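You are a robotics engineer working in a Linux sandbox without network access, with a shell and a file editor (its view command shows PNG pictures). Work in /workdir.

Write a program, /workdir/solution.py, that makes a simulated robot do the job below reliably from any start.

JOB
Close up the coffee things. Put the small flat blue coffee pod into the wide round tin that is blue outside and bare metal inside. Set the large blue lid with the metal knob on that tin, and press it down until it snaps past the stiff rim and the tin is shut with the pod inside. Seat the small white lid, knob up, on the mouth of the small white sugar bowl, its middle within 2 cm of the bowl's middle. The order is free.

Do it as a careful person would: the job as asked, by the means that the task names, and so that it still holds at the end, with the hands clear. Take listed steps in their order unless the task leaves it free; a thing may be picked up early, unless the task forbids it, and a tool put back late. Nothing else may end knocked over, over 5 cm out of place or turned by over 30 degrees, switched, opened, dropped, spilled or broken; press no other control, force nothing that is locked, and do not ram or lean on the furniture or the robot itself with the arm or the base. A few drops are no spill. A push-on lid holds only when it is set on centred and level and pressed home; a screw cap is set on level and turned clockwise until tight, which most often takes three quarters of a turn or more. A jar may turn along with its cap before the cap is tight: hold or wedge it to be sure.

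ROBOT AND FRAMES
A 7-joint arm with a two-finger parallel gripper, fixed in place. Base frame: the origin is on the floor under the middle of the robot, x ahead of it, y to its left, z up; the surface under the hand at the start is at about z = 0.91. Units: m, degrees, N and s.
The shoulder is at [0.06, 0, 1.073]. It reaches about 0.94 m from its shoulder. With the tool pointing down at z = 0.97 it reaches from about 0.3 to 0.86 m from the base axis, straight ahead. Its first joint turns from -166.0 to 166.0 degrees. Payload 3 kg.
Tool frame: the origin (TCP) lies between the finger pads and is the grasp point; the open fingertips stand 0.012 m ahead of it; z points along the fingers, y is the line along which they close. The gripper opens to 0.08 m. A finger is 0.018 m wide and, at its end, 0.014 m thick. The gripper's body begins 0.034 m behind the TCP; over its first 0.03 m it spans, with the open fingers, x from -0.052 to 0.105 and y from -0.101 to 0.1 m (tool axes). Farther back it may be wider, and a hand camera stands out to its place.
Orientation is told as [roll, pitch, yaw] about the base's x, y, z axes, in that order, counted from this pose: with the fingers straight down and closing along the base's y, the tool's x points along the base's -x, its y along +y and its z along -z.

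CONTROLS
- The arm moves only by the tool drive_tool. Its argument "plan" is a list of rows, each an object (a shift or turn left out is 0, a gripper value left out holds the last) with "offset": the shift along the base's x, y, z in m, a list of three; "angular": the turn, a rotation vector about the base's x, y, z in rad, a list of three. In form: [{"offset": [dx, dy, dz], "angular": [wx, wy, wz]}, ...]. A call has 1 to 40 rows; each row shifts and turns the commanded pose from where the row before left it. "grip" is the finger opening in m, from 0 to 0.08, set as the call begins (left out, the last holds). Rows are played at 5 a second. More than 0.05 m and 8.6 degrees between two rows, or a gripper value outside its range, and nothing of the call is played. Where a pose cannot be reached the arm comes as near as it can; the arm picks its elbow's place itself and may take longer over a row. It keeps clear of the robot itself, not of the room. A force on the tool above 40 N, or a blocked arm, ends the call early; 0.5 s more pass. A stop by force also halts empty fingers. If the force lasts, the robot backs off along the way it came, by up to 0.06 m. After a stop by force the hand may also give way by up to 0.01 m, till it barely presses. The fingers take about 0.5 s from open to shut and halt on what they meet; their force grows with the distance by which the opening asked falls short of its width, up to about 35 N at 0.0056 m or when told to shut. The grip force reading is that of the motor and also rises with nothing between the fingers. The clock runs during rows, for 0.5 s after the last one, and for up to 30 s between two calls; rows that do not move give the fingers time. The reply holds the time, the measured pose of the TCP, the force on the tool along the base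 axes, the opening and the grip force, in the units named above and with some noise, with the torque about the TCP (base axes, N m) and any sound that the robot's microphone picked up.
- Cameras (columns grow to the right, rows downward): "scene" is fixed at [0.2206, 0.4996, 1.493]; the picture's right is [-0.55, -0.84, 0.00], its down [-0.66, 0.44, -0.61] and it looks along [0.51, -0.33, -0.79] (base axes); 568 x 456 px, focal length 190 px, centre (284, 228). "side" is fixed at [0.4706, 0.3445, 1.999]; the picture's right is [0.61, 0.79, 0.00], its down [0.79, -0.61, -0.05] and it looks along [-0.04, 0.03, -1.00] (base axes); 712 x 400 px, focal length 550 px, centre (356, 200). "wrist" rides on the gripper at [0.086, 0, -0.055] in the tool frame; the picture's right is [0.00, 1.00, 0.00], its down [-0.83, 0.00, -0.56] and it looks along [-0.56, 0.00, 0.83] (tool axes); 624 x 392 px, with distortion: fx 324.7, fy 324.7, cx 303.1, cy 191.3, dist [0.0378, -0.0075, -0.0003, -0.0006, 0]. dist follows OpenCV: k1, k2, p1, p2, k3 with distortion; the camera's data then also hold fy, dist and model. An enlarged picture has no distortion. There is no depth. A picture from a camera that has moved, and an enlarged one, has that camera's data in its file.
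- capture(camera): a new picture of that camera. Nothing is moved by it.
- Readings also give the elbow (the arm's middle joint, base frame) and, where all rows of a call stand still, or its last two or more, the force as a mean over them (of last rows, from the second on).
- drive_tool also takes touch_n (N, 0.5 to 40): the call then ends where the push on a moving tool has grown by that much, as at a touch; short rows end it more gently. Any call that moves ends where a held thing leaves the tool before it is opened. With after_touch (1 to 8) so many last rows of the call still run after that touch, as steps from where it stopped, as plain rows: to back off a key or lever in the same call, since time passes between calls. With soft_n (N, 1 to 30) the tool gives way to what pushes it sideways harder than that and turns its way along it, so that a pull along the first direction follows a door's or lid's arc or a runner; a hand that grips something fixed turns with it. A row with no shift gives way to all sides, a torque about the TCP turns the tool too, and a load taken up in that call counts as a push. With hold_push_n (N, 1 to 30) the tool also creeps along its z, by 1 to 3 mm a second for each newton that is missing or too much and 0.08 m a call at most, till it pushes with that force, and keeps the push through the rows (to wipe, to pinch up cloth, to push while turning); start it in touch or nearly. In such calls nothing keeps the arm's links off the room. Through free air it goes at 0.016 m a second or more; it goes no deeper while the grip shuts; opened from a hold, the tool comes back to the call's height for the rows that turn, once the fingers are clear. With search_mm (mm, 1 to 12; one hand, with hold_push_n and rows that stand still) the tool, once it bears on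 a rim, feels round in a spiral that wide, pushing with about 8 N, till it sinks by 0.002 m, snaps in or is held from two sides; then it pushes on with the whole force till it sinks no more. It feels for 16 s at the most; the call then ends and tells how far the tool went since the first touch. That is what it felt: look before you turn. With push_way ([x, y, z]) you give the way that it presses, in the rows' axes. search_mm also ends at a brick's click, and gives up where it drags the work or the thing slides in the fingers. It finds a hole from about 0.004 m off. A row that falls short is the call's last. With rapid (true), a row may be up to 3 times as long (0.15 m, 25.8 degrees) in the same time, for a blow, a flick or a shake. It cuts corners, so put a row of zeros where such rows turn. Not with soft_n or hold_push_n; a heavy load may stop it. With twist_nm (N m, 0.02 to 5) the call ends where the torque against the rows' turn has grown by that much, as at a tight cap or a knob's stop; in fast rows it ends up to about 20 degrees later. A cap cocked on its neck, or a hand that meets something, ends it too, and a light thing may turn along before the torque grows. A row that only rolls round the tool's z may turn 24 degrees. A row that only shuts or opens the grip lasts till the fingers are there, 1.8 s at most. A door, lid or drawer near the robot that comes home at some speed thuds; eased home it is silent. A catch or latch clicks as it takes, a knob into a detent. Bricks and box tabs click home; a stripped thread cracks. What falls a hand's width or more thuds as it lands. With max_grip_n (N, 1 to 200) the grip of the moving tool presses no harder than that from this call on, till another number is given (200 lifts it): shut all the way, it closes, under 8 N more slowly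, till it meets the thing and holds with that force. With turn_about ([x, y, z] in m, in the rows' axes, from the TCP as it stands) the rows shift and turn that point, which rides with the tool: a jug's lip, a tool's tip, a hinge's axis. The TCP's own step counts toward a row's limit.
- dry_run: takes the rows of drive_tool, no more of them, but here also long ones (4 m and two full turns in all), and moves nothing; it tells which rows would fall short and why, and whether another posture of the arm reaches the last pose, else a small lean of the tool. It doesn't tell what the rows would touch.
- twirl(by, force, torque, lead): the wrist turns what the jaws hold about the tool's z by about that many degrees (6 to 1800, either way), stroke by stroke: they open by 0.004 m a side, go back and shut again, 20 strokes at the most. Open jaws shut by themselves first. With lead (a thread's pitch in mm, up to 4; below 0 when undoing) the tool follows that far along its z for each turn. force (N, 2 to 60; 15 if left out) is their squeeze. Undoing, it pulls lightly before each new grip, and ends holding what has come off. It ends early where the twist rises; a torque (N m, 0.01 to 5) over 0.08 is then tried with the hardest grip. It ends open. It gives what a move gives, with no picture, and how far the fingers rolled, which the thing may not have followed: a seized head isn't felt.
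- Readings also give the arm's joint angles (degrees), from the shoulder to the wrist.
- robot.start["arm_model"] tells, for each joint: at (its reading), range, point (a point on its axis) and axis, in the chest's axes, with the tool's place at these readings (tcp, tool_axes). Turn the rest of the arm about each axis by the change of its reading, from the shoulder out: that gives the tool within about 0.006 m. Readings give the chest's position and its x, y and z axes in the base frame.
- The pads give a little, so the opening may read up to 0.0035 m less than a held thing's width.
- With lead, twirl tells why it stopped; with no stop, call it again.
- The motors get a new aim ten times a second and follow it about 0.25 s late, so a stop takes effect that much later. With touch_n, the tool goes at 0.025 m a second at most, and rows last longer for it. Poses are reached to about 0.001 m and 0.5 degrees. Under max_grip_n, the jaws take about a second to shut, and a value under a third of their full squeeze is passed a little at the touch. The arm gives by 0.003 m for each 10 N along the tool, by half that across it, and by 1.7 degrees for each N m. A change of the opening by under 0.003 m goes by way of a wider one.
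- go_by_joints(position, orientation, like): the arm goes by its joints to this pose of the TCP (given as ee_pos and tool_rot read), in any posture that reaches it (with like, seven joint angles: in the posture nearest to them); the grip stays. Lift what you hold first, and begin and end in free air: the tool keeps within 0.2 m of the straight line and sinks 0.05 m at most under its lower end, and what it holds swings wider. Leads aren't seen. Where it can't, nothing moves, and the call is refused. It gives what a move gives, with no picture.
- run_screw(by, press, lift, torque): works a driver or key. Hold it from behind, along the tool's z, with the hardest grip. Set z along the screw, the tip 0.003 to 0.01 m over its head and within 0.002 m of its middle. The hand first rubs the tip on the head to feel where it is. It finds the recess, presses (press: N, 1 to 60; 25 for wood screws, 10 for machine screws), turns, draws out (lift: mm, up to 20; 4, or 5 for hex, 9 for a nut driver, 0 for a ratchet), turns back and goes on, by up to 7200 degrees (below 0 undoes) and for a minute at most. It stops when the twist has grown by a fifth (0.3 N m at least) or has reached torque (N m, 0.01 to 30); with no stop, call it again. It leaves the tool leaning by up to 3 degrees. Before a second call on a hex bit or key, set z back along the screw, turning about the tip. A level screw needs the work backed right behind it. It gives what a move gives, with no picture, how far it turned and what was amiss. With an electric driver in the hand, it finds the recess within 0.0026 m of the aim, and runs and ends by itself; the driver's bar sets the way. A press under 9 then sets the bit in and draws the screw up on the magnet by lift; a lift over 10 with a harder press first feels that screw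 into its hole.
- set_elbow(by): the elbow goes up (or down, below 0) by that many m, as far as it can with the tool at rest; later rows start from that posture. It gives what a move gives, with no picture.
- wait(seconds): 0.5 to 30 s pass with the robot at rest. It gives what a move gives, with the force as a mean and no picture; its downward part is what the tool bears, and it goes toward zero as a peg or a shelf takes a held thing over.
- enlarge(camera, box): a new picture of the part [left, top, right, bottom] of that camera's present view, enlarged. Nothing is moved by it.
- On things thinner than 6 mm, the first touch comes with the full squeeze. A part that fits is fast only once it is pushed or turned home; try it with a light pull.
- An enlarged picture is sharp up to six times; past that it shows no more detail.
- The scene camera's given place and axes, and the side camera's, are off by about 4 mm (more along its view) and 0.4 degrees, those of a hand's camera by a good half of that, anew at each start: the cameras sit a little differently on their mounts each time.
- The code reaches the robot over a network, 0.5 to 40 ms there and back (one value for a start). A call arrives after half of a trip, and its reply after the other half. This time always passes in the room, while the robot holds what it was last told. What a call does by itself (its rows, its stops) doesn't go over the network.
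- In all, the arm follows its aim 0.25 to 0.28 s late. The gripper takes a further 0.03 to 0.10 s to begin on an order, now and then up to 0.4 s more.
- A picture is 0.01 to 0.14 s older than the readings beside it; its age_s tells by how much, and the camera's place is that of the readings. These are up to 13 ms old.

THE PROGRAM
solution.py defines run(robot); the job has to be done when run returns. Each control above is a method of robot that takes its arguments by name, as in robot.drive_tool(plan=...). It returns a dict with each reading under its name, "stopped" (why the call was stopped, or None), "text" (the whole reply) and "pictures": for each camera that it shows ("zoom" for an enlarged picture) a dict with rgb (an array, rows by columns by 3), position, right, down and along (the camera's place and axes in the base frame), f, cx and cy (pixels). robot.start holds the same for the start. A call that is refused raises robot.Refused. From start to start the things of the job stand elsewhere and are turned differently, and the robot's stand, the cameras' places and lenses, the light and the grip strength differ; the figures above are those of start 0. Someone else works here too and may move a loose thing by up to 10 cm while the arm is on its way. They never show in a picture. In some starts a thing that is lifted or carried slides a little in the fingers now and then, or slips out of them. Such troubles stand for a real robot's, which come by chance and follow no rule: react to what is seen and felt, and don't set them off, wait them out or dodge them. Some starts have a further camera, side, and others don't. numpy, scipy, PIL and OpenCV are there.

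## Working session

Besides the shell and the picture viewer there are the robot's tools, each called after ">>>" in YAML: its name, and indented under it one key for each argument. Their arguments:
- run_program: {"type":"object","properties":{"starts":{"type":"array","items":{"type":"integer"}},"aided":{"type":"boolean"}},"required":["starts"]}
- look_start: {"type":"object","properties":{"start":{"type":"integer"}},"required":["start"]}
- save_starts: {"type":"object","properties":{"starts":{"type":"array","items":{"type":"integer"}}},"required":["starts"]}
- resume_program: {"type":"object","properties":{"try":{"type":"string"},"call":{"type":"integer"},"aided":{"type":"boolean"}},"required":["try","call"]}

Start 0 reads:
time_s: 0.0
ee_pos: [0.475, 0.1565, 1.259]
tool_rot: [0.0, 0.0, 0.0]
wrist_force: [-0.5, -0.8, -0.1]
torque: [0.01, -0.02, 0.02]
grip_width: 0.08
grasp_force: 0.1
joint angles: [17.9, -20.1, 2.2, 112.3, 0.7, 87.8, 20.0]
elbow: [0.0259, -0.0074, 1.3978]
chest position: [0.0, -0.0001, 1.073]
chest axes: [[1.0, 0.0002, 0.0], [-0.0002, 1.0, 0.0], [0.0, 0.0, 1.0]]
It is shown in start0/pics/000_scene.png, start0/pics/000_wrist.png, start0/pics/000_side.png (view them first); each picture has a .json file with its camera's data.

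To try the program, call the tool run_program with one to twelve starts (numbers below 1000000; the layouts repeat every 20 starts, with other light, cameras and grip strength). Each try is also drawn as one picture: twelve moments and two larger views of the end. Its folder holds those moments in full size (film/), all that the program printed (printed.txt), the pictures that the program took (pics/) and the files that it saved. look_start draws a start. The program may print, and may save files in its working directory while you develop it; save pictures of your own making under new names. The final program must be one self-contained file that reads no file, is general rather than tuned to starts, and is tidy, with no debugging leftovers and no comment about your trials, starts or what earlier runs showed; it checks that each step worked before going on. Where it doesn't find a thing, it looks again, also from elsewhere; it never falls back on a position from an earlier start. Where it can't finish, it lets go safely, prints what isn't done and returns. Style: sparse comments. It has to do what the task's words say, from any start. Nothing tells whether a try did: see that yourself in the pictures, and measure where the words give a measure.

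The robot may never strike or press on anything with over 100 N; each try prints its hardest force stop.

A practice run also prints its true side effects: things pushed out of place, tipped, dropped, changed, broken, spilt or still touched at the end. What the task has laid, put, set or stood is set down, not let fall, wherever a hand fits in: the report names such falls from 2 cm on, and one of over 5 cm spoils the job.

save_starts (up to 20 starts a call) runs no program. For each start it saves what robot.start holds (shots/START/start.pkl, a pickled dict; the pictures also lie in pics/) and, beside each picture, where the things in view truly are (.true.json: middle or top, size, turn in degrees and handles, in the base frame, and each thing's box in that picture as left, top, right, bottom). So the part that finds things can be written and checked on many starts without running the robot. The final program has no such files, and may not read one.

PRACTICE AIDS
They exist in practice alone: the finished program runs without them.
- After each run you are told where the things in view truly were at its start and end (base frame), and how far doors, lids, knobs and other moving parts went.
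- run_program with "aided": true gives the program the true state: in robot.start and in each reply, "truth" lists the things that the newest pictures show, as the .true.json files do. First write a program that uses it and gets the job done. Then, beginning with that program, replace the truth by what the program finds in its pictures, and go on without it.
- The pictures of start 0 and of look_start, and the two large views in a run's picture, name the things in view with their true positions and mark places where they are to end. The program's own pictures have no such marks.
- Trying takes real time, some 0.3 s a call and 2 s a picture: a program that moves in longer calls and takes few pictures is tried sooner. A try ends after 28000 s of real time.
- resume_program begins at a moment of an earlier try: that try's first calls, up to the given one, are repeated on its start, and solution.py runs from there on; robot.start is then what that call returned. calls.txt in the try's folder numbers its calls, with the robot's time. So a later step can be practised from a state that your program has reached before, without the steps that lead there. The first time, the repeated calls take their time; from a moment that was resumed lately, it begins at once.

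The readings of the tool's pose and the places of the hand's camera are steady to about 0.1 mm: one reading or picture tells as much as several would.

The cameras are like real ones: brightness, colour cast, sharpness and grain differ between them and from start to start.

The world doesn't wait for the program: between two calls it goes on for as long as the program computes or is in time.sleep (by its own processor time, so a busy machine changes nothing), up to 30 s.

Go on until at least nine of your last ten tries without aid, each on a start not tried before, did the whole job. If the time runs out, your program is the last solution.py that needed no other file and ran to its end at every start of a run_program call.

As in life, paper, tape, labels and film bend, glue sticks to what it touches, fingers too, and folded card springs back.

```bash
cd /workdir; ls -laR . | head -50; cat start0/pics/*.json; nproc; free -g; python3 -c "import cv2, numpy, scipy; print(cv2.__version__, numpy.__version__, scipy.__version__)"
```

```text
.:
total 16
drwxr-xr-x  4 agent agent 4096 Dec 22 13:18 .
drwxr-xr-x 22 root  root  4096 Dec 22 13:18 ..
drwxr-xr-x  2 agent agent 4096 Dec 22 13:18 pics
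drwxr-xr-x  3 agent agent 4096 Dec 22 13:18 start0

./pics:
total 8
drwxr-xr-x 2 agent agent 4096 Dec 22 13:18 .
drwxr-xr-x 4 agent agent 4096 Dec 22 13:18 ..

./start0:
total 12
drwxr-xr-x 3 agent agent 4096 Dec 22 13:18 .
drwxr-xr-x 4 agent agent 4096 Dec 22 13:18 ..
drwxr-xr-x 2 agent agent 4096 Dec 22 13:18 pics

./start0/pics:
total 1076
drwxr-xr-x 2 agent agent   4096 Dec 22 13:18 .
drwxr-xr-x 3 agent agent   4096 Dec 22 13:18 ..
-rw-r--r-- 1 agent agent    198 Jan  1  1970 000_scene.json
-rw-r--r-- 1 agent agent 376790 Jan  1  1970 000_scene.png
-rw-r--r-- 1 agent agent    195 Jan  1  1970 000_side.json
-rw-r--r-- 1 agent agent 394182 Jan  1  1970 000_side.png
-rw-r--r-- 1 agent agent    275 Jan  1  1970 000_wrist.json
-rw-r--r-- 1 agent agent 303166 Jan  1  1970 000_wrist.png
{"position": [0.2206, 0.4996, 1.493], "right": [-0.5493, -0.8357, 0.0], "down": [-0.6624, 0.4354, -0.6097], "along": [0.5095, -0.3349, -0.7926], "f": 190.3, "cx": 284.0, "cy": 228.0, "age_s": 0.088}{"position": [0.4706, 0.3445, 1.999], "right": [0.6137, 0.7895, 0.0], "down": [0.7885, -0.6129, -0.0519], "along": [-0.041, 0.0319, -0.9987], "f": 549.5, "cx": 356.0, "cy": 200.0, "age_s": 0.104}{"position": [0.3899, 0.1565, 1.3134], "right": [-0.0003, 1.0, -0.0005], "down": [0.8257, 0.0005, 0.564], "along": [0.564, -0.0002, -0.8257], "f": 324.7, "cx": 303.1, "cy": 191.3, "fy": 324.7, "dist": [0.0378, -0.0075, -0.0003, -0.0006, 0], "model": "radial", "age_s": 0.099}2
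               total        used        free      shared  buff/cache   available
Mem:               3           0           3           0           0           3
Swap:              0           0           0
4.12.0 2.3.5 1.16.1
```

View /workdir/start0/pics/000_scene.png

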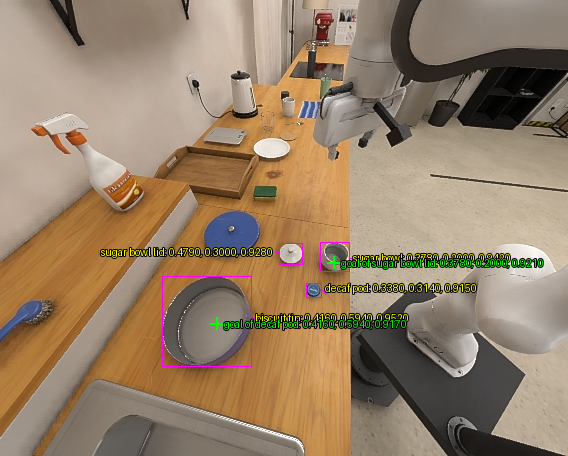

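View /workdir/start0/pics/000_wrist.png

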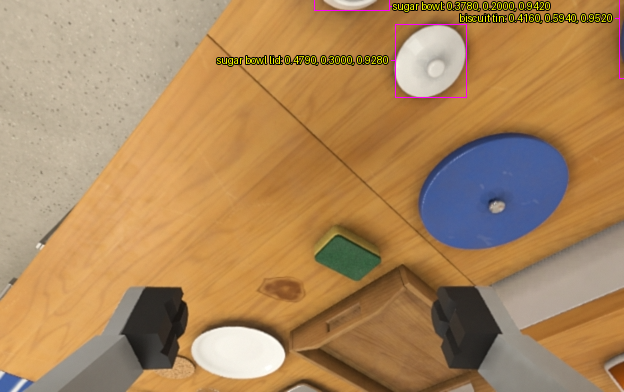

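View /workdir/start0/pics/000_side.png

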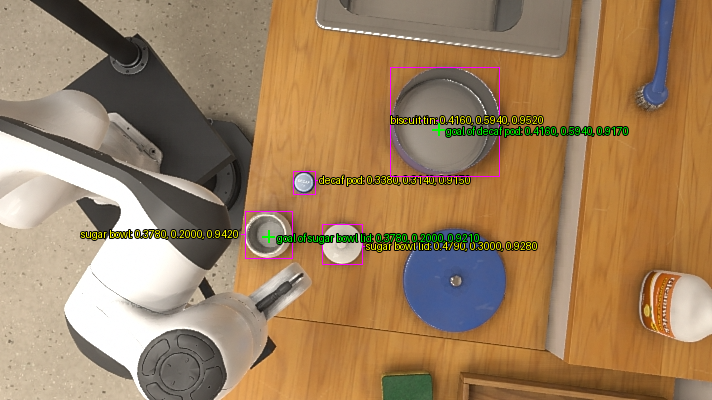

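>>> save_starts:
  starts: [0,1,2,3,4,5,6,7,8,9,10,11,12,13,14,15,16,17,18,19]

```text
shots/0: start.pkl, pics/000_scene.true.json, pics/000_wrist.true.json, pics/000_side.true.json
shots/1: start.pkl, pics/000_scene.true.json, pics/000_wrist.true.json, pics/000_side.true.json
shots/2: start.pkl, pics/000_scene.true.json, pics/000_wrist.true.json, pics/000_side.true.json
shots/3: start.pkl, pics/000_scene.true.json, pics/000_wrist.true.json, pics/000_side.true.json
shots/4: start.pkl, pics/000_scene.true.json, pics/000_wrist.true.json, pics/000_side.true.json
shots/5: start.pkl, pics/000_scene.true.json, pics/000_wrist.true.json, pics/000_side.true.json
shots/6: start.pkl, pics/000_scene.true.json, pics/000_wrist.true.json, pics/000_side.true.json
shots/7: start.pkl, pics/000_scene.true.json, pics/000_wrist.true.json, pics/000_side.true.json
shots/8: start.pkl, pics/000_scene.true.json, pics/000_wrist.true.json, pics/000_side.true.json
shots/9: start.pkl, pics/000_scene.true.json, pics/000_wrist.true.json, pics/000_side.true.json
shots/10: start.pkl, pics/000_scene.true.json, pics/000_wrist.true.json, pics/000_side.true.json
shots/11: start.pkl, pics/000_scene.true.json, pics/000_wrist.true.json, pics/000_side.true.json
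shots/12: start.pkl, pics/000_scene.true.json, pics/000_wrist.true.json, pics/000_side.true.json
shots/13: start.pkl, pics/000_scene.true.json, pics/000_wrist.true.json, pics/000_side.true.json
shots/14: start.pkl, pics/000_scene.true.json, pics/000_wrist.true.json, pics/000_side.true.json
shots/15: start.pkl, pics/000_scene.true.json, pics/000_wrist.true.json, pics/000_side.true.json
shots/16: start.pkl, pics/000_scene.true.json, pics/000_wrist.true.json, pics/000_side.true.json
shots/17: start.pkl, pics/000_scene.true.json, pics/000_wrist.true.json, pics/000_side.true.json
shots/18: start.pkl, pics/000_scene.true.json, pics/000_wrist.true.json, pics/000_side.true.json
shots/19: start.pkl, pics/000_scene.true.json, pics/000_wrist.true.json, pics/000_side.true.json
```

```bash
cd /workdir; ls shots/0 shots/0/pics; for f in shots/0/pics/*.true.json; do echo $f; cat $f; echo; done; python3 -c "
import pickle
d=pickle.load(open('shots/0/start.pkl','rb'))
for k,v in d.items():
    if k=='pictures':
        for c,p in v.items(): print(c,{a:(b if a!='rgb' else b.shape) for a,b in p.items()})
    else: print(k,repr(v))
"
```

```text
shots/0:
pics
start.pkl

shots/0/pics:
000_scene.json
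000_scene.png
000_scene.true.json
000_side.json
000_side.png
000_side.true.json
000_wrist.json
000_wrist.png
000_wrist.true.json
shots/0/pics/000_scene.true.json
{"time_s": 0.0, "things": [{"name": "decaf pod", "centre": [0.338, 0.314, 0.915], "size": [0.042, 0.042, 0.01], "yaw": 38.0, "tilt": 0, "foot_top_z": [0.91, 0.92], "box": [306, 283, 321, 297]}, {"name": "biscuit tin", "centre": [0.416, 0.594, 0.952], "size": [0.196, 0.196, 0.085], "yaw": 74.0, "tilt": 0, "foot_top_z": [0.91, 0.995], "box": [162, 276, 251, 366]}, {"name": "sugar bowl lid", "centre": [0.479, 0.3, 0.928], "size": [0.078, 0.078, 0.036], "yaw": -130.0, "tilt": 0, "foot_top_z": [0.91, 0.946], "handles": [[0.479, 0.3, 0.942]], "box": [279, 243, 302, 264]}, {"name": "sugar bowl", "centre": [0.378, 0.2, 0.942], "size": [0.089, 0.089, 0.065], "yaw": 160.0, "tilt": 0, "foot_top_z": [0.91, 0.975], "box": [320, 242, 349, 271]}]}
shots/0/pics/000_side.true.json
{"time_s": 0.0, "things": [{"name": "decaf pod", "centre": [0.338, 0.314, 0.915], "size": [0.042, 0.042, 0.01], "yaw": 38.0, "tilt": 0, "foot_top_z": [0.91, 0.92], "box": [293, 171, 315, 194]}, {"name": "biscuit tin", "centre": [0.416, 0.594, 0.952], "size": [0.196, 0.196, 0.085], "yaw": 74.0, "tilt": 0, "foot_top_z": [0.91, 0.995], "box": [390, 67, 499, 176]}, {"name": "sugar bowl lid", "centre": [0.479, 0.3, 0.928], "size": [0.078, 0.078, 0.036], "yaw": -130.0, "tilt": 0, "foot_top_z": [0.91, 0.946], "handles": [[0.479, 0.3, 0.942]], "box": [322, 224, 362, 264]}, {"name": "sugar bowl", "centre": [0.378, 0.2, 0.942], "size": [0.089, 0.089, 0.065], "yaw": 160.0, "tilt": 0, "foot_top_z": [0.91, 0.975], "box": [245, 211, 292, 258]}]}
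shots/0/pics/000_wrist.true.json
{"time_s": 0.0, "things": [{"name": "decaf pod", "centre": [0.338, 0.314, 0.915], "size": [0.042, 0.042, 0.01], "yaw": 38.0, "tilt": 0, "foot_top_z": [0.91, 0.92]}, {"name": "biscuit tin", "centre": [0.416, 0.594, 0.952], "size": [0.196, 0.196, 0.085], "yaw": 74.0, "tilt": 0, "foot_top_z": [0.91, 0.995], "box": [619, -11, 637, 78]}, {"name": "sugar bowl lid", "centre": [0.479, 0.3, 0.928], "size": [0.078, 0.078, 0.036], "yaw": -130.0, "tilt": 0, "foot_top_z": [0.91, 0.946], "handles": [[0.479, 0.3, 0.942]], "box": [395, 24, 466, 97]}, {"name": "sugar bowl", "centre": [0.378, 0.2, 0.942], "size": [0.089, 0.089, 0.065], "yaw": 160.0, "tilt": 0, "foot_top_z": [0.91, 0.975], "box": [314, -12, 389, 10]}]}
stopped None
text 'time_s: 0.0\nee_pos: [0.475, 0.1565, 1.259]\ntool_rot: [0.0, 0.0, 0.0]\nwrist_force: [-0.5, -0.8, -0.1]\ntorque: [0.01, -0.02, 0.02]\ngrip_width: 0.08\ngrasp_force: 0.1\njoint angles: [17.9, -20.1, 2.2, 112.3, 0.7, 87.8, 20.0]\nelbow: [0.0259, -0.0074, 1.3978]\nchest position: [0.0, -0.0001, 1.073]\nchest axes: [[1.0, 0.0002, 0.0], [-0.0002, 1.0, 0.0], [0.0, 0.0, 1.0]]'
time_s 0.0
ee_pos [0.475, 0.1565, 1.259]
tool_rot [0.0, 0.0, 0.0]
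wrist_force [-0.5, -0.8, -0.1]
torque [0.01, -0.02, 0.02]
grip_width 0.08
grasp_force 0.1
joint angles [17.9, -20.1, 2.2, 112.3, 0.7, 87.8, 20.0]
elbow [0.0259, -0.0074, 1.3978]
chest position [0.0, -0.0001, 1.073]
chest axes [[1.0, 0.0002, 0.0], [-0.0002, 1.0, 0.0], [0.0, 0.0, 1.0]]
scene {'position': array([0.2206, 0.4996, 1.493 ]), 'right': array([-0.5493, -0.8357,  0.    ]), 'down': array([-0.6624,  0.4354, -0.6097]), 'along': array([ 0.5095, -0.3349, -0.7926]), 'f': 190.3, 'cx': 284.0, 'cy': 228.0, 'age_s': 0.088, 'rgb': (456, 568, 3)}
wrist {'position': array([0.3899, 0.1565, 1.3134]), 'right': array([-3.e-04,  1.e+00, -5.e-04]), 'down': array([8.257e-01, 5.000e-04, 5.640e-01]), 'along': array([ 5.640e-01, -2.000e-04, -8.257e-01]), 'f': 324.7, 'cx': 303.1, 'cy': 191.3, 'fy': 324.7, 'dist': array([ 0.0378, -0.0075, -0.0003, -0.0006,  0.    ]), 'model': 'radial', 'age_s': 0.099, 'rgb': (392, 624, 3)}
side {'position': array([0.4706, 0.3445, 1.999 ]), 'right': array([0.6137, 0.7895, 0.    ]), 'down': array([ 0.7885, -0.6129, -0.0519]), 'along': array([-0.041 ,  0.0319, -0.9987]), 'f': 549.5, 'cx': 356.0, 'cy': 200.0, 'age_s': 0.104, 'rgb': (400, 712, 3)}
arm_model {'at': [17.93, -20.14, 2.2, 112.29, 0.73, 87.85, 19.99], 'range': [[-164.0, 164.0], [-99.0, 99.0], [-164.0, 164.0], [6.0, 174.0], [-164.0, 164.0], [-33.0, 179.0], [-209.0, 119.0]], 'point': [[0.06, 0.0, 0.0], [0.06, 0.0, 0.0], [-0.0435, -0.0335, 0.2967], [0.0291, -0.0067, 0.3251], [0.3923, 0.1265, 0.393], [0.3923, 0.1265, 0.393], [0.4751, 0.1565, 0.286]], 'axis': [[0.0, 0.0, 1.0], [-0.3079, 0.9514, 0.0], [-0.3276, -0.106, 0.9388], [-0.342, 0.9396, -0.0132], [0.9392, 0.3413, -0.0377], [-0.3415, 0.9399, -0.0004], [0.0, -0.0005, -1.0]], 'slides': [False, False, False, False, False, False, False], 'tcp': [0.4751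, 0.1564, 0.186], 'tool_axes': [[-1.0, 0.0003, 0.0], [0.0003, 1.0, -0.0005], [0.0, -0.0005, -1.0]]}
```

```bash
cd /workdir; mkdir -p tmp; cat > mont.py <<'E'
import sys,cv2,numpy as np
def mont(files,out,cols=3,scale=1.0,labels=None):
    ims=[cv2.imread(f) if isinstance(f,str) else f for f in files]
    h=max(i.shape[0] for i in ims); w=max(i.shape[1] for i in ims)
    rows=(len(ims)+cols-1)//cols
    M=np.zeros((rows*h,cols*w,3),np.uint8)
    for k,i in enumerate(ims):
        i=i.copy()
        lab=labels[k] if labels else (files[k][-30:] if isinstance(files[k],str) else str(k))
        cv2.putText(i,str(lab),(4,16),0,0.55,(0,0,0),3);cv2.putText(i,str(lab),(4,16),0,0.55,(0,255,255),1)
        M[(k//cols)*h:(k//cols)*h+i.shape[0],(k%cols)*w:(k%cols)*w+i.shape[1]]=i
    if scale!=1: M=cv2.resize(M,None,fx=scale,fy=scale,interpolation=cv2.INTER_AREA)
    cv2.imwrite(out,M)
if __name__=='__main__':
    mont(sys.argv[4:],sys.argv[1],int(sys.argv[2]),float(sys.argv[3]))
E
python3 mont.py tmp/a.png 3 1 shots/{0..8}/pics/000_scene.png; python3 mont.py tmp/b.png 4 0.85 shots/{9..19}/pics/000_scene.png
```

```text
(no output)
```

View /workdir/tmp/a.png

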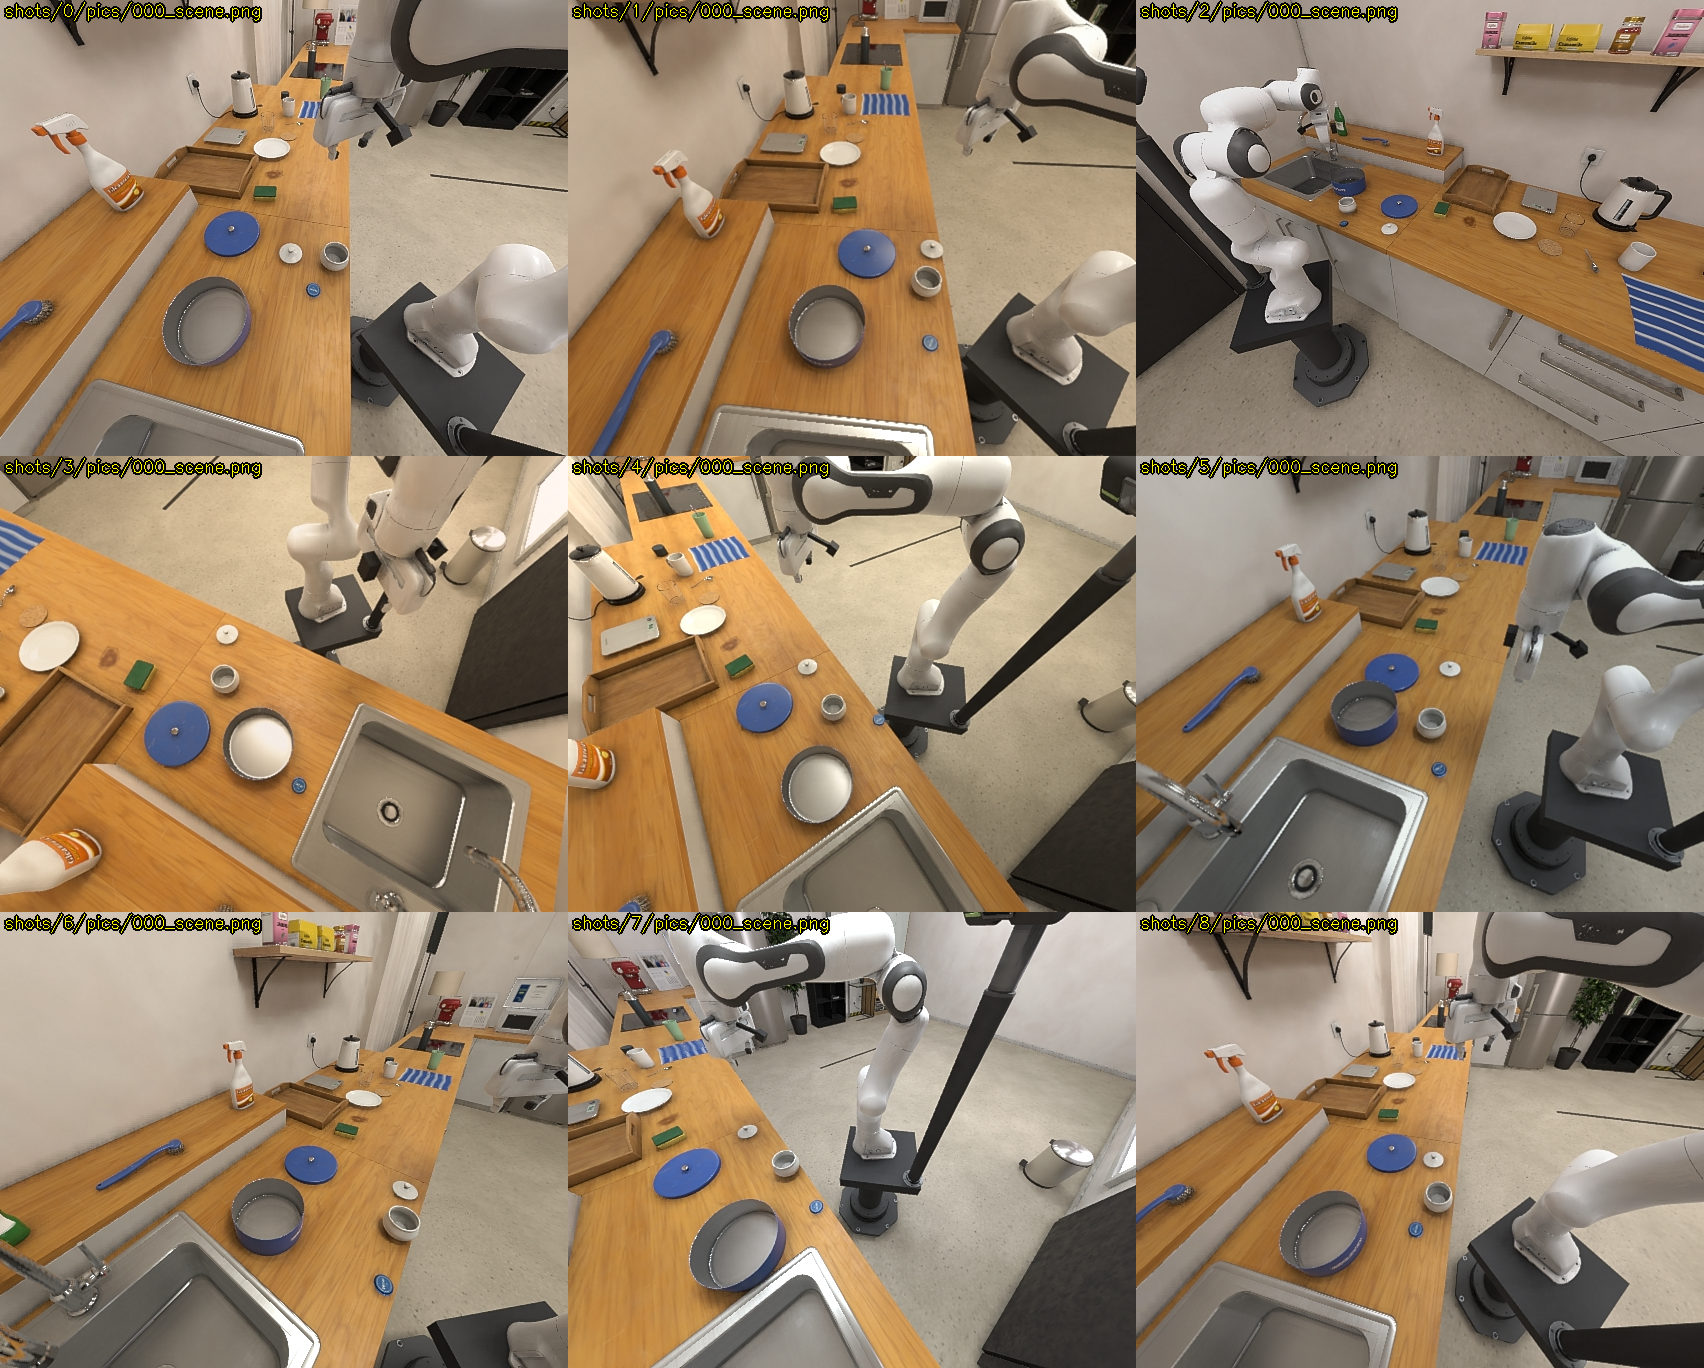

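View /workdir/tmp/b.png

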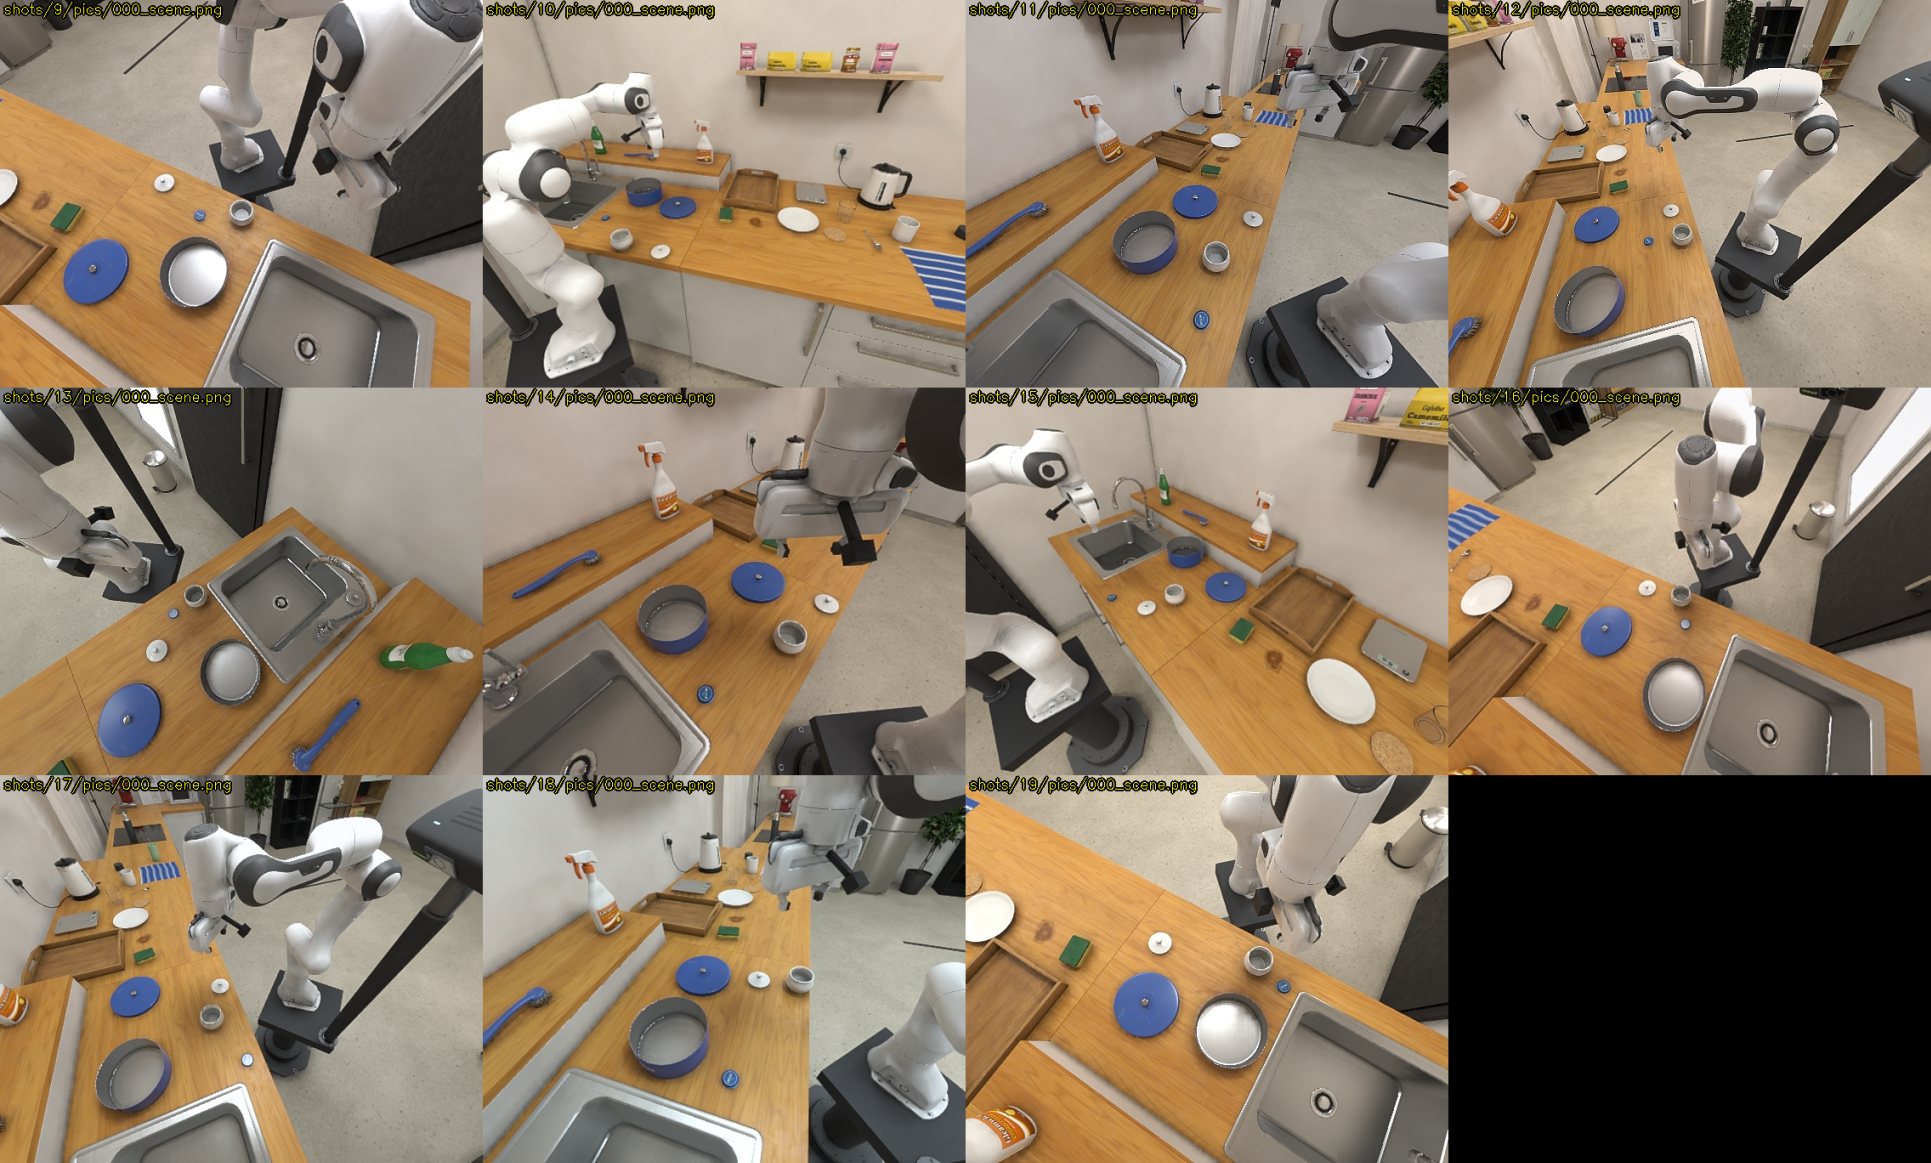

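```bash
cd /workdir; python3 -c "
import pickle,json,glob,numpy as np
for s in range(20):
    d=pickle.load(open(f'shots/{s}/start.pkl','rb'))
    T={}
    for f in glob.glob(f'shots/{s}/pics/*.true.json'):
        for t in json.load(open(f))['things']: T[t['name']]=t
    print(s,d['ee_pos'],d['tool_rot'],[(c,np.round(p['position'],2).tolist(),p['f'],p['rgb'].shape[:2]) for c,p in d['pictures'].items()])
    print('    ',' | '.join(f\"{n} {t['centre']} {t['size'][0]} {t['foot_top_z']}\" for n,t in sorted(T.items())))
"
```

```text
0 [0.475, 0.1565, 1.259] [0.0, 0.0, 0.0] [('scene', [0.22, 0.5, 1.49], 190.3, (456, 568)), ('wrist', [0.39, 0.16, 1.31], 324.7, (392, 624)), ('side', [0.47, 0.34, 2.0], 549.5, (400, 712))]
     biscuit tin [0.416, 0.594, 0.952] 0.196 [0.91, 0.995] | decaf pod [0.338, 0.314, 0.915] 0.042 [0.91, 0.92] | sugar bowl [0.378, 0.2, 0.942] 0.089 [0.91, 0.975] | sugar bowl lid [0.479, 0.3, 0.928] 0.078 [0.91, 0.946]
1 [0.4681, 0.0224, 1.2926] [0.0, 0.0, 0.0] [('scene', [0.22, 0.65, 1.65], 258.2, (456, 568)), ('wrist', [0.38, 0.02, 1.35], 324.7, (392, 624)), ('side', [0.09, 0.4, 1.93], 510.1, (400, 712))]
     biscuit tin [0.461, 0.535, 0.952] 0.196 [0.91, 0.995] | decaf pod [0.255, 0.347, 0.915] 0.042 [0.91, 0.92] | sugar bowl [0.375, 0.228, 0.942] 0.089 [0.91, 0.975] | sugar bowl lid [0.452, 0.094, 0.928] 0.078 [0.91, 0.946]
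2 [0.2866, 0.4597, 1.2435] [0.0, 0.0, 0.0] [('scene', [0.4, -0.65, 1.65], 224.6, (456, 568)), ('wrist', [0.2, 0.46, 1.3], 324.7, (392, 624)), ('side', [0.43, 0.38, 2.01], 363.3, (400, 712))]
     biscuit tin [0.329, 0.608, 0.952] 0.196 [0.91, 0.995] | decaf pod [0.278, 0.269, 0.915] 0.042 [0.91, 0.92] | lid [0.573, 0.333, 0.927] 0.202 [0.91, 0.944] | sugar bowl [0.308, 0.373, 0.942] 0.089 [0.91, 0.975] | sugar bowl lid [0.488, 0.165, 0.928] 0.078 [0.91, 0.946]
3 [0.1167, 0.369, 1.2702] [0.0, 0.0, 0.0] [('scene', [0.4, 0.65, 1.65], 233.7, (456, 568)), ('wrist', [0.03, 0.37, 1.32], 324.7, (392, 624)), ('side', [0.46, 0.67, 1.92], 451.3, (400, 712))]
     biscuit tin [0.45, 0.561, 0.952] 0.196 [0.91, 0.995] | decaf pod [0.375, 0.706, 0.915] 0.042 [0.91, 0.92] | sugar bowl [0.506, 0.332, 0.942] 0.089 [0.91, 0.975] | sugar bowl lid [0.467, 0.149, 0.928] 0.078 [0.91, 0.946]
4 [0.495, 0.0669, 1.2816] [0.0, 0.0, 0.0] [('scene', [0.22, 0.65, 1.65], 220.3, (456, 568)), ('wrist', [0.41, 0.07, 1.34], 324.7, (392, 624)), ('side', [0.4, 0.36, 2.01], 544.3, (400, 712))]
     biscuit tin [0.332, 0.577, 0.952] 0.196 [0.91, 0.995] | decaf pod [0.192, 0.328, 0.915] 0.042 [0.91, 0.92] | sugar bowl [0.356, 0.331, 0.942] 0.089 [0.91, 0.975] | sugar bowl lid [0.514, 0.162, 0.928] 0.078 [0.91, 0.946]
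5 [0.3626, 0.1153, 1.2227] [0.0, 0.0, 0.0] [('scene', [0.4, 0.65, 1.65], 286.3, (456, 568)), ('wrist', [0.28, 0.12, 1.28], 324.7, (392, 624)), ('side', [0.88, 0.18, 1.9], 439.5, (400, 712))]
     biscuit tin [0.76, 0.195, 0.952] 0.196 [0.91, 0.995] | decaf pod [0.493, 0.274, 0.915] 0.042 [0.91, 0.92] | sugar bowl [0.558, 0.158, 0.942] 0.089 [0.91, 0.975] | sugar bowl lid [0.586, -0.125, 0.928] 0.078 [0.91, 0.946]
6 [0.442, 0.0296, 1.239] [0.0, 0.0, 0.0] [('scene', [0.05, 0.65, 1.49], 216.8, (456, 568)), ('wrist', [0.36, 0.03, 1.29], 324.7, (392, 624)), ('side', [0.09, 0.54, 1.97], 549.5, (400, 712))]
     biscuit tin [0.414, 0.644, 0.952] 0.196 [0.91, 0.995] | decaf pod [0.215, 0.392, 0.915] 0.042 [0.91, 0.92] | sugar bowl [0.339, 0.286, 0.942] 0.089 [0.91, 0.975] | sugar bowl lid [0.467, 0.185, 0.928] 0.078 [0.91, 0.946]
7 [0.4869, 0.0834, 1.2162] [0.0, 0.0, 0.0] [('scene', [0.05, 0.65, 1.49], 190.3, (456, 568)), ('wrist', [0.4, 0.08, 1.27], 324.7, (392, 624)), ('side', [0.37, 0.43, 1.98], 427.0, (400, 712))]
     biscuit tin [0.344, 0.551, 0.952] 0.196 [0.91, 0.995] | decaf pod [0.19, 0.421, 0.915] 0.042 [0.91, 0.92] | lid [0.669, 0.358, 0.927] 0.202 [0.91, 0.944] | sugar bowl [0.326, 0.299, 0.942] 0.089 [0.91, 0.975] | sugar bowl lid [0.561, 0.144, 0.928] 0.078 [0.91, 0.946]
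8 [0.4335, 0.0838, 1.3068] [0.0, 0.0, 0.0] [('scene', [0.05, 0.5, 1.49], 191.4, (456, 568)), ('wrist', [0.35, 0.08, 1.36], 324.7, (392, 624)), ('side', [0.51, 0.56, 1.97], 434.9, (400, 712))]
     biscuit tin [0.358, 0.602, 0.952] 0.196 [0.91, 0.995] | decaf pod [0.246, 0.392, 0.915] 0.042 [0.91, 0.92] | sugar bowl [0.282, 0.288, 0.942] 0.089 [0.91, 0.975] | sugar bowl lid [0.436, 0.198, 0.928] 0.078 [0.91, 0.946]
9 [-0.0245, 0.4846, 1.2757] [0.0, -0.1, 0.1] [('scene', [0.22, 0.65, 1.65], 251.1, (456, 568)), ('wrist', [-0.11, 0.48, 1.33], 324.7, (392, 624)), ('side', [0.11, 0.43, 1.97], 539.4, (400, 712))]
     biscuit tin [0.336, 0.524, 0.952] 0.196 [0.91, 0.995] | decaf pod [0.286, 0.33, 0.915] 0.042 [0.91, 0.92] | sugar bowl [0.141, 0.381, 0.942] 0.089 [0.91, 0.975] | sugar bowl lid [0.389, 0.151, 0.928] 0.078 [0.91, 0.946]
10 [0.4484, 0.3022, 1.2993] [0.0, 0.0, 0.0] [('scene', [0.22, -0.65, 1.65], 278.9, (456, 568)), ('wrist', [0.36, 0.3, 1.35], 324.7, (392, 624)), ('side', [0.13, 0.58, 1.96], 549.5, (400, 712))]
     biscuit tin [0.439, 0.595, 0.952] 0.196 [0.91, 0.995] | decaf pod [0.207, 0.496, 0.915] 0.042 [0.91, 0.92] | lid [0.562, 0.4, 0.927] 0.202 [0.91, 0.944] | sugar bowl [0.245, 0.245, 0.942] 0.089 [0.91, 0.975] | sugar bowl lid [0.373, 0.12, 0.928] 0.078 [0.91, 0.946]
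11 [0.4411, 0.0765, 1.3019] [0.0, 0.0, 0.0] [('scene', [0.05, 0.5, 1.49], 211.1, (456, 568)), ('wrist', [0.36, 0.08, 1.36], 324.7, (392, 624)), ('side', [0.43, 0.48, 1.98], 423.6, (400, 712))]
     biscuit tin [0.437, 0.578, 0.952] 0.196 [0.91, 0.995] | decaf pod [0.171, 0.471, 0.915] 0.042 [0.91, 0.92] | sugar bowl [0.31, 0.377, 0.942] 0.089 [0.91, 0.975] | sugar bowl lid [0.43, 0.171, 0.928] 0.078 [0.91, 0.946]
12 [0.4786, 0.1329, 1.252] [0.0, 0.0, 0.0] [('scene', [0.05, 0.65, 1.65], 218.1, (456, 568)), ('wrist', [0.39, 0.13, 1.31], 324.7, (392, 624)), ('side', [0.15, 0.58, 1.99], 549.5, (400, 712))]
     biscuit tin [0.424, 0.674, 0.952] 0.196 [0.91, 0.995] | decaf pod [0.425, 0.392, 0.915] 0.042 [0.91, 0.92] | sugar bowl [0.304, 0.304, 0.942] 0.089 [0.91, 0.975] | sugar bowl lid [0.44, 0.202, 0.928] 0.078 [0.91, 0.946]
13 [0.2308, 0.3197, 1.2913] [0.1, -0.1, 0.0] [('scene', [0.4, 0.65, 1.65], 214.3, (456, 568)), ('wrist', [0.14, 0.32, 1.35], 324.7, (392, 624)), ('side', [0.3, 0.46, 1.99], 533.9, (400, 712))]
     biscuit tin [0.426, 0.612, 0.952] 0.196 [0.91, 0.995] | decaf pod [0.247, 0.346, 0.915] 0.042 [0.91, 0.92] | sugar bowl [0.173, 0.431, 0.942] 0.089 [0.91, 0.975] | sugar bowl lid [0.394, 0.322, 0.928] 0.078 [0.91, 0.946]
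14 [0.3174, 0.3361, 1.2727] [0.0, 0.0, 0.0] [('scene', [0.05, 0.5, 1.49], 246.9, (456, 568)), ('wrist', [0.23, 0.34, 1.33], 324.7, (392, 624)), ('side', [0.8, 0.6, 2.29], 549.5, (400, 712))]
     biscuit tin [0.412, 0.623, 0.952] 0.196 [0.91, 0.995] | decaf pod [0.204, 0.538, 0.915] 0.042 [0.91, 0.92] | lid [0.576, 0.335, 0.927] 0.202 [0.91, 0.944] | sugar bowl [0.324, 0.294, 0.942] 0.089 [0.91, 0.975] | sugar bowl lid [0.453, 0.122, 0.928] 0.078 [0.91, 0.946]
15 [0.4011, 0.1671, 1.2714] [0.0, 0.0, 0.0] [('scene', [0.22, -0.65, 1.65], 252.6, (456, 568)), ('wrist', [0.32, 0.17, 1.33], 324.7, (392, 624)), ('side', [0.28, -0.23, 1.99], 525.7, (400, 712))]
     biscuit tin [0.816, 0.153, 0.952] 0.196 [0.91, 0.995] | decaf pod [0.368, 0.145, 0.915] 0.042 [0.91, 0.92] | sugar bowl [0.576, -0.067, 0.942] 0.089 [0.91, 0.975] | sugar bowl lid [0.452, -0.02, 0.928] 0.078 [0.91, 0.946]
16 [0.274, 0.3096, 1.2202] [0.0, 0.0, 0.0] [('scene', [0.4, 0.65, 1.65], 214.5, (456, 568)), ('wrist', [0.19, 0.31, 1.27], 324.7, (392, 624)), ('side', [0.33, 0.32, 2.01], 368.3, (400, 712))]
     biscuit tin [0.453, 0.642, 0.952] 0.196 [0.91, 0.995] | decaf pod [0.348, 0.427, 0.915] 0.042 [0.91, 0.92] | sugar bowl [0.329, 0.312, 0.942] 0.089 [0.91, 0.975] | sugar bowl lid [0.462, 0.209, 0.928] 0.078 [0.91, 0.946]
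17 [0.3109, 0.2687, 1.2451] [0.0, 0.0, 0.0] [('scene', [0.05, 0.65, 1.65], 235.7, (456, 568)), ('wrist', [0.23, 0.27, 1.3], 324.7, (392, 624)), ('side', [0.11, 0.51, 1.99], 418.1, (400, 712))]
     biscuit tin [0.419, 0.652, 0.952] 0.196 [0.91, 0.995] | decaf pod [0.118, 0.459, 0.915] 0.042 [0.91, 0.92] | sugar bowl [0.301, 0.383, 0.942] 0.089 [0.91, 0.975] | sugar bowl lid [0.353, 0.224, 0.928] 0.078 [0.91, 0.946]
18 [0.3489, 0.3022, 1.2854] [0.0, 0.0, 0.0] [('scene', [0.05, 0.65, 1.49], 258.7, (456, 568)), ('wrist', [0.26, 0.3, 1.34], 324.7, (392, 624)), ('side', [0.57, 0.35, 1.99], 527.5, (400, 712))]
     biscuit tin [0.392, 0.621, 0.952] 0.196 [0.91, 0.995] | decaf pod [0.231, 0.531, 0.915] 0.042 [0.91, 0.92] | sugar bowl [0.386, 0.168, 0.942] 0.089 [0.91, 0.975] | sugar bowl lid [0.477, 0.271, 0.928] 0.078 [0.91, 0.946]
19 [0.2039, 0.4402, 1.2255] [0.0, 0.0, 0.0] [('scene', [0.4, 0.65, 1.65], 276.9, (456, 568)), ('wrist', [0.12, 0.44, 1.28], 324.7, (392, 624)), ('side', [0.45, 0.68, 1.93], 549.5, (400, 712))]
     biscuit tin [0.324, 0.624, 0.952] 0.196 [0.91, 0.995] | decaf pod [0.119, 0.536, 0.915] 0.042 [0.91, 0.92] | sugar bowl [0.18, 0.444, 0.942] 0.089 [0.91, 0.975] | sugar bowl lid [0.472, 0.293, 0.928] 0.078 [0.91, 0.946]
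```

```bash
cd /workdir; python3 mont.py tmp/a.png 4 0.7 shots/{0..19}/pics/000_side.png; python3 mont.py tmp/b.png 4 0.7 shots/{0..19}/pics/000_wrist.png; cat shots/2/pics/*.true.json | tr '}' '\n' | grep '"lid"'
```

```text
, {"name": "lid", "centre": [0.573, 0.333, 0.927], "size": [0.202, 0.202, 0.034], "yaw": -135.0, "tilt": 0, "foot_top_z": [0.91, 0.944], "handles": [[0.573, 0.333, 0.939]], "box": [245, 194, 282, 219]
, {"name": "lid", "centre": [0.573, 0.333, 0.927], "size": [0.202, 0.202, 0.034], "yaw": -135.0, "tilt": 0, "foot_top_z": [0.91, 0.944], "handles": [[0.573, 0.333, 0.939]], "box": [276, 213, 344, 281]
, {"name": "lid", "centre": [0.573, 0.333, 0.927], "size": [0.202, 0.202, 0.034], "yaw": -135.0, "tilt": 0, "foot_top_z": [0.91, 0.944], "handles": [[0.573, 0.333, 0.939]], "box": [156, 199, 287, 298]
```

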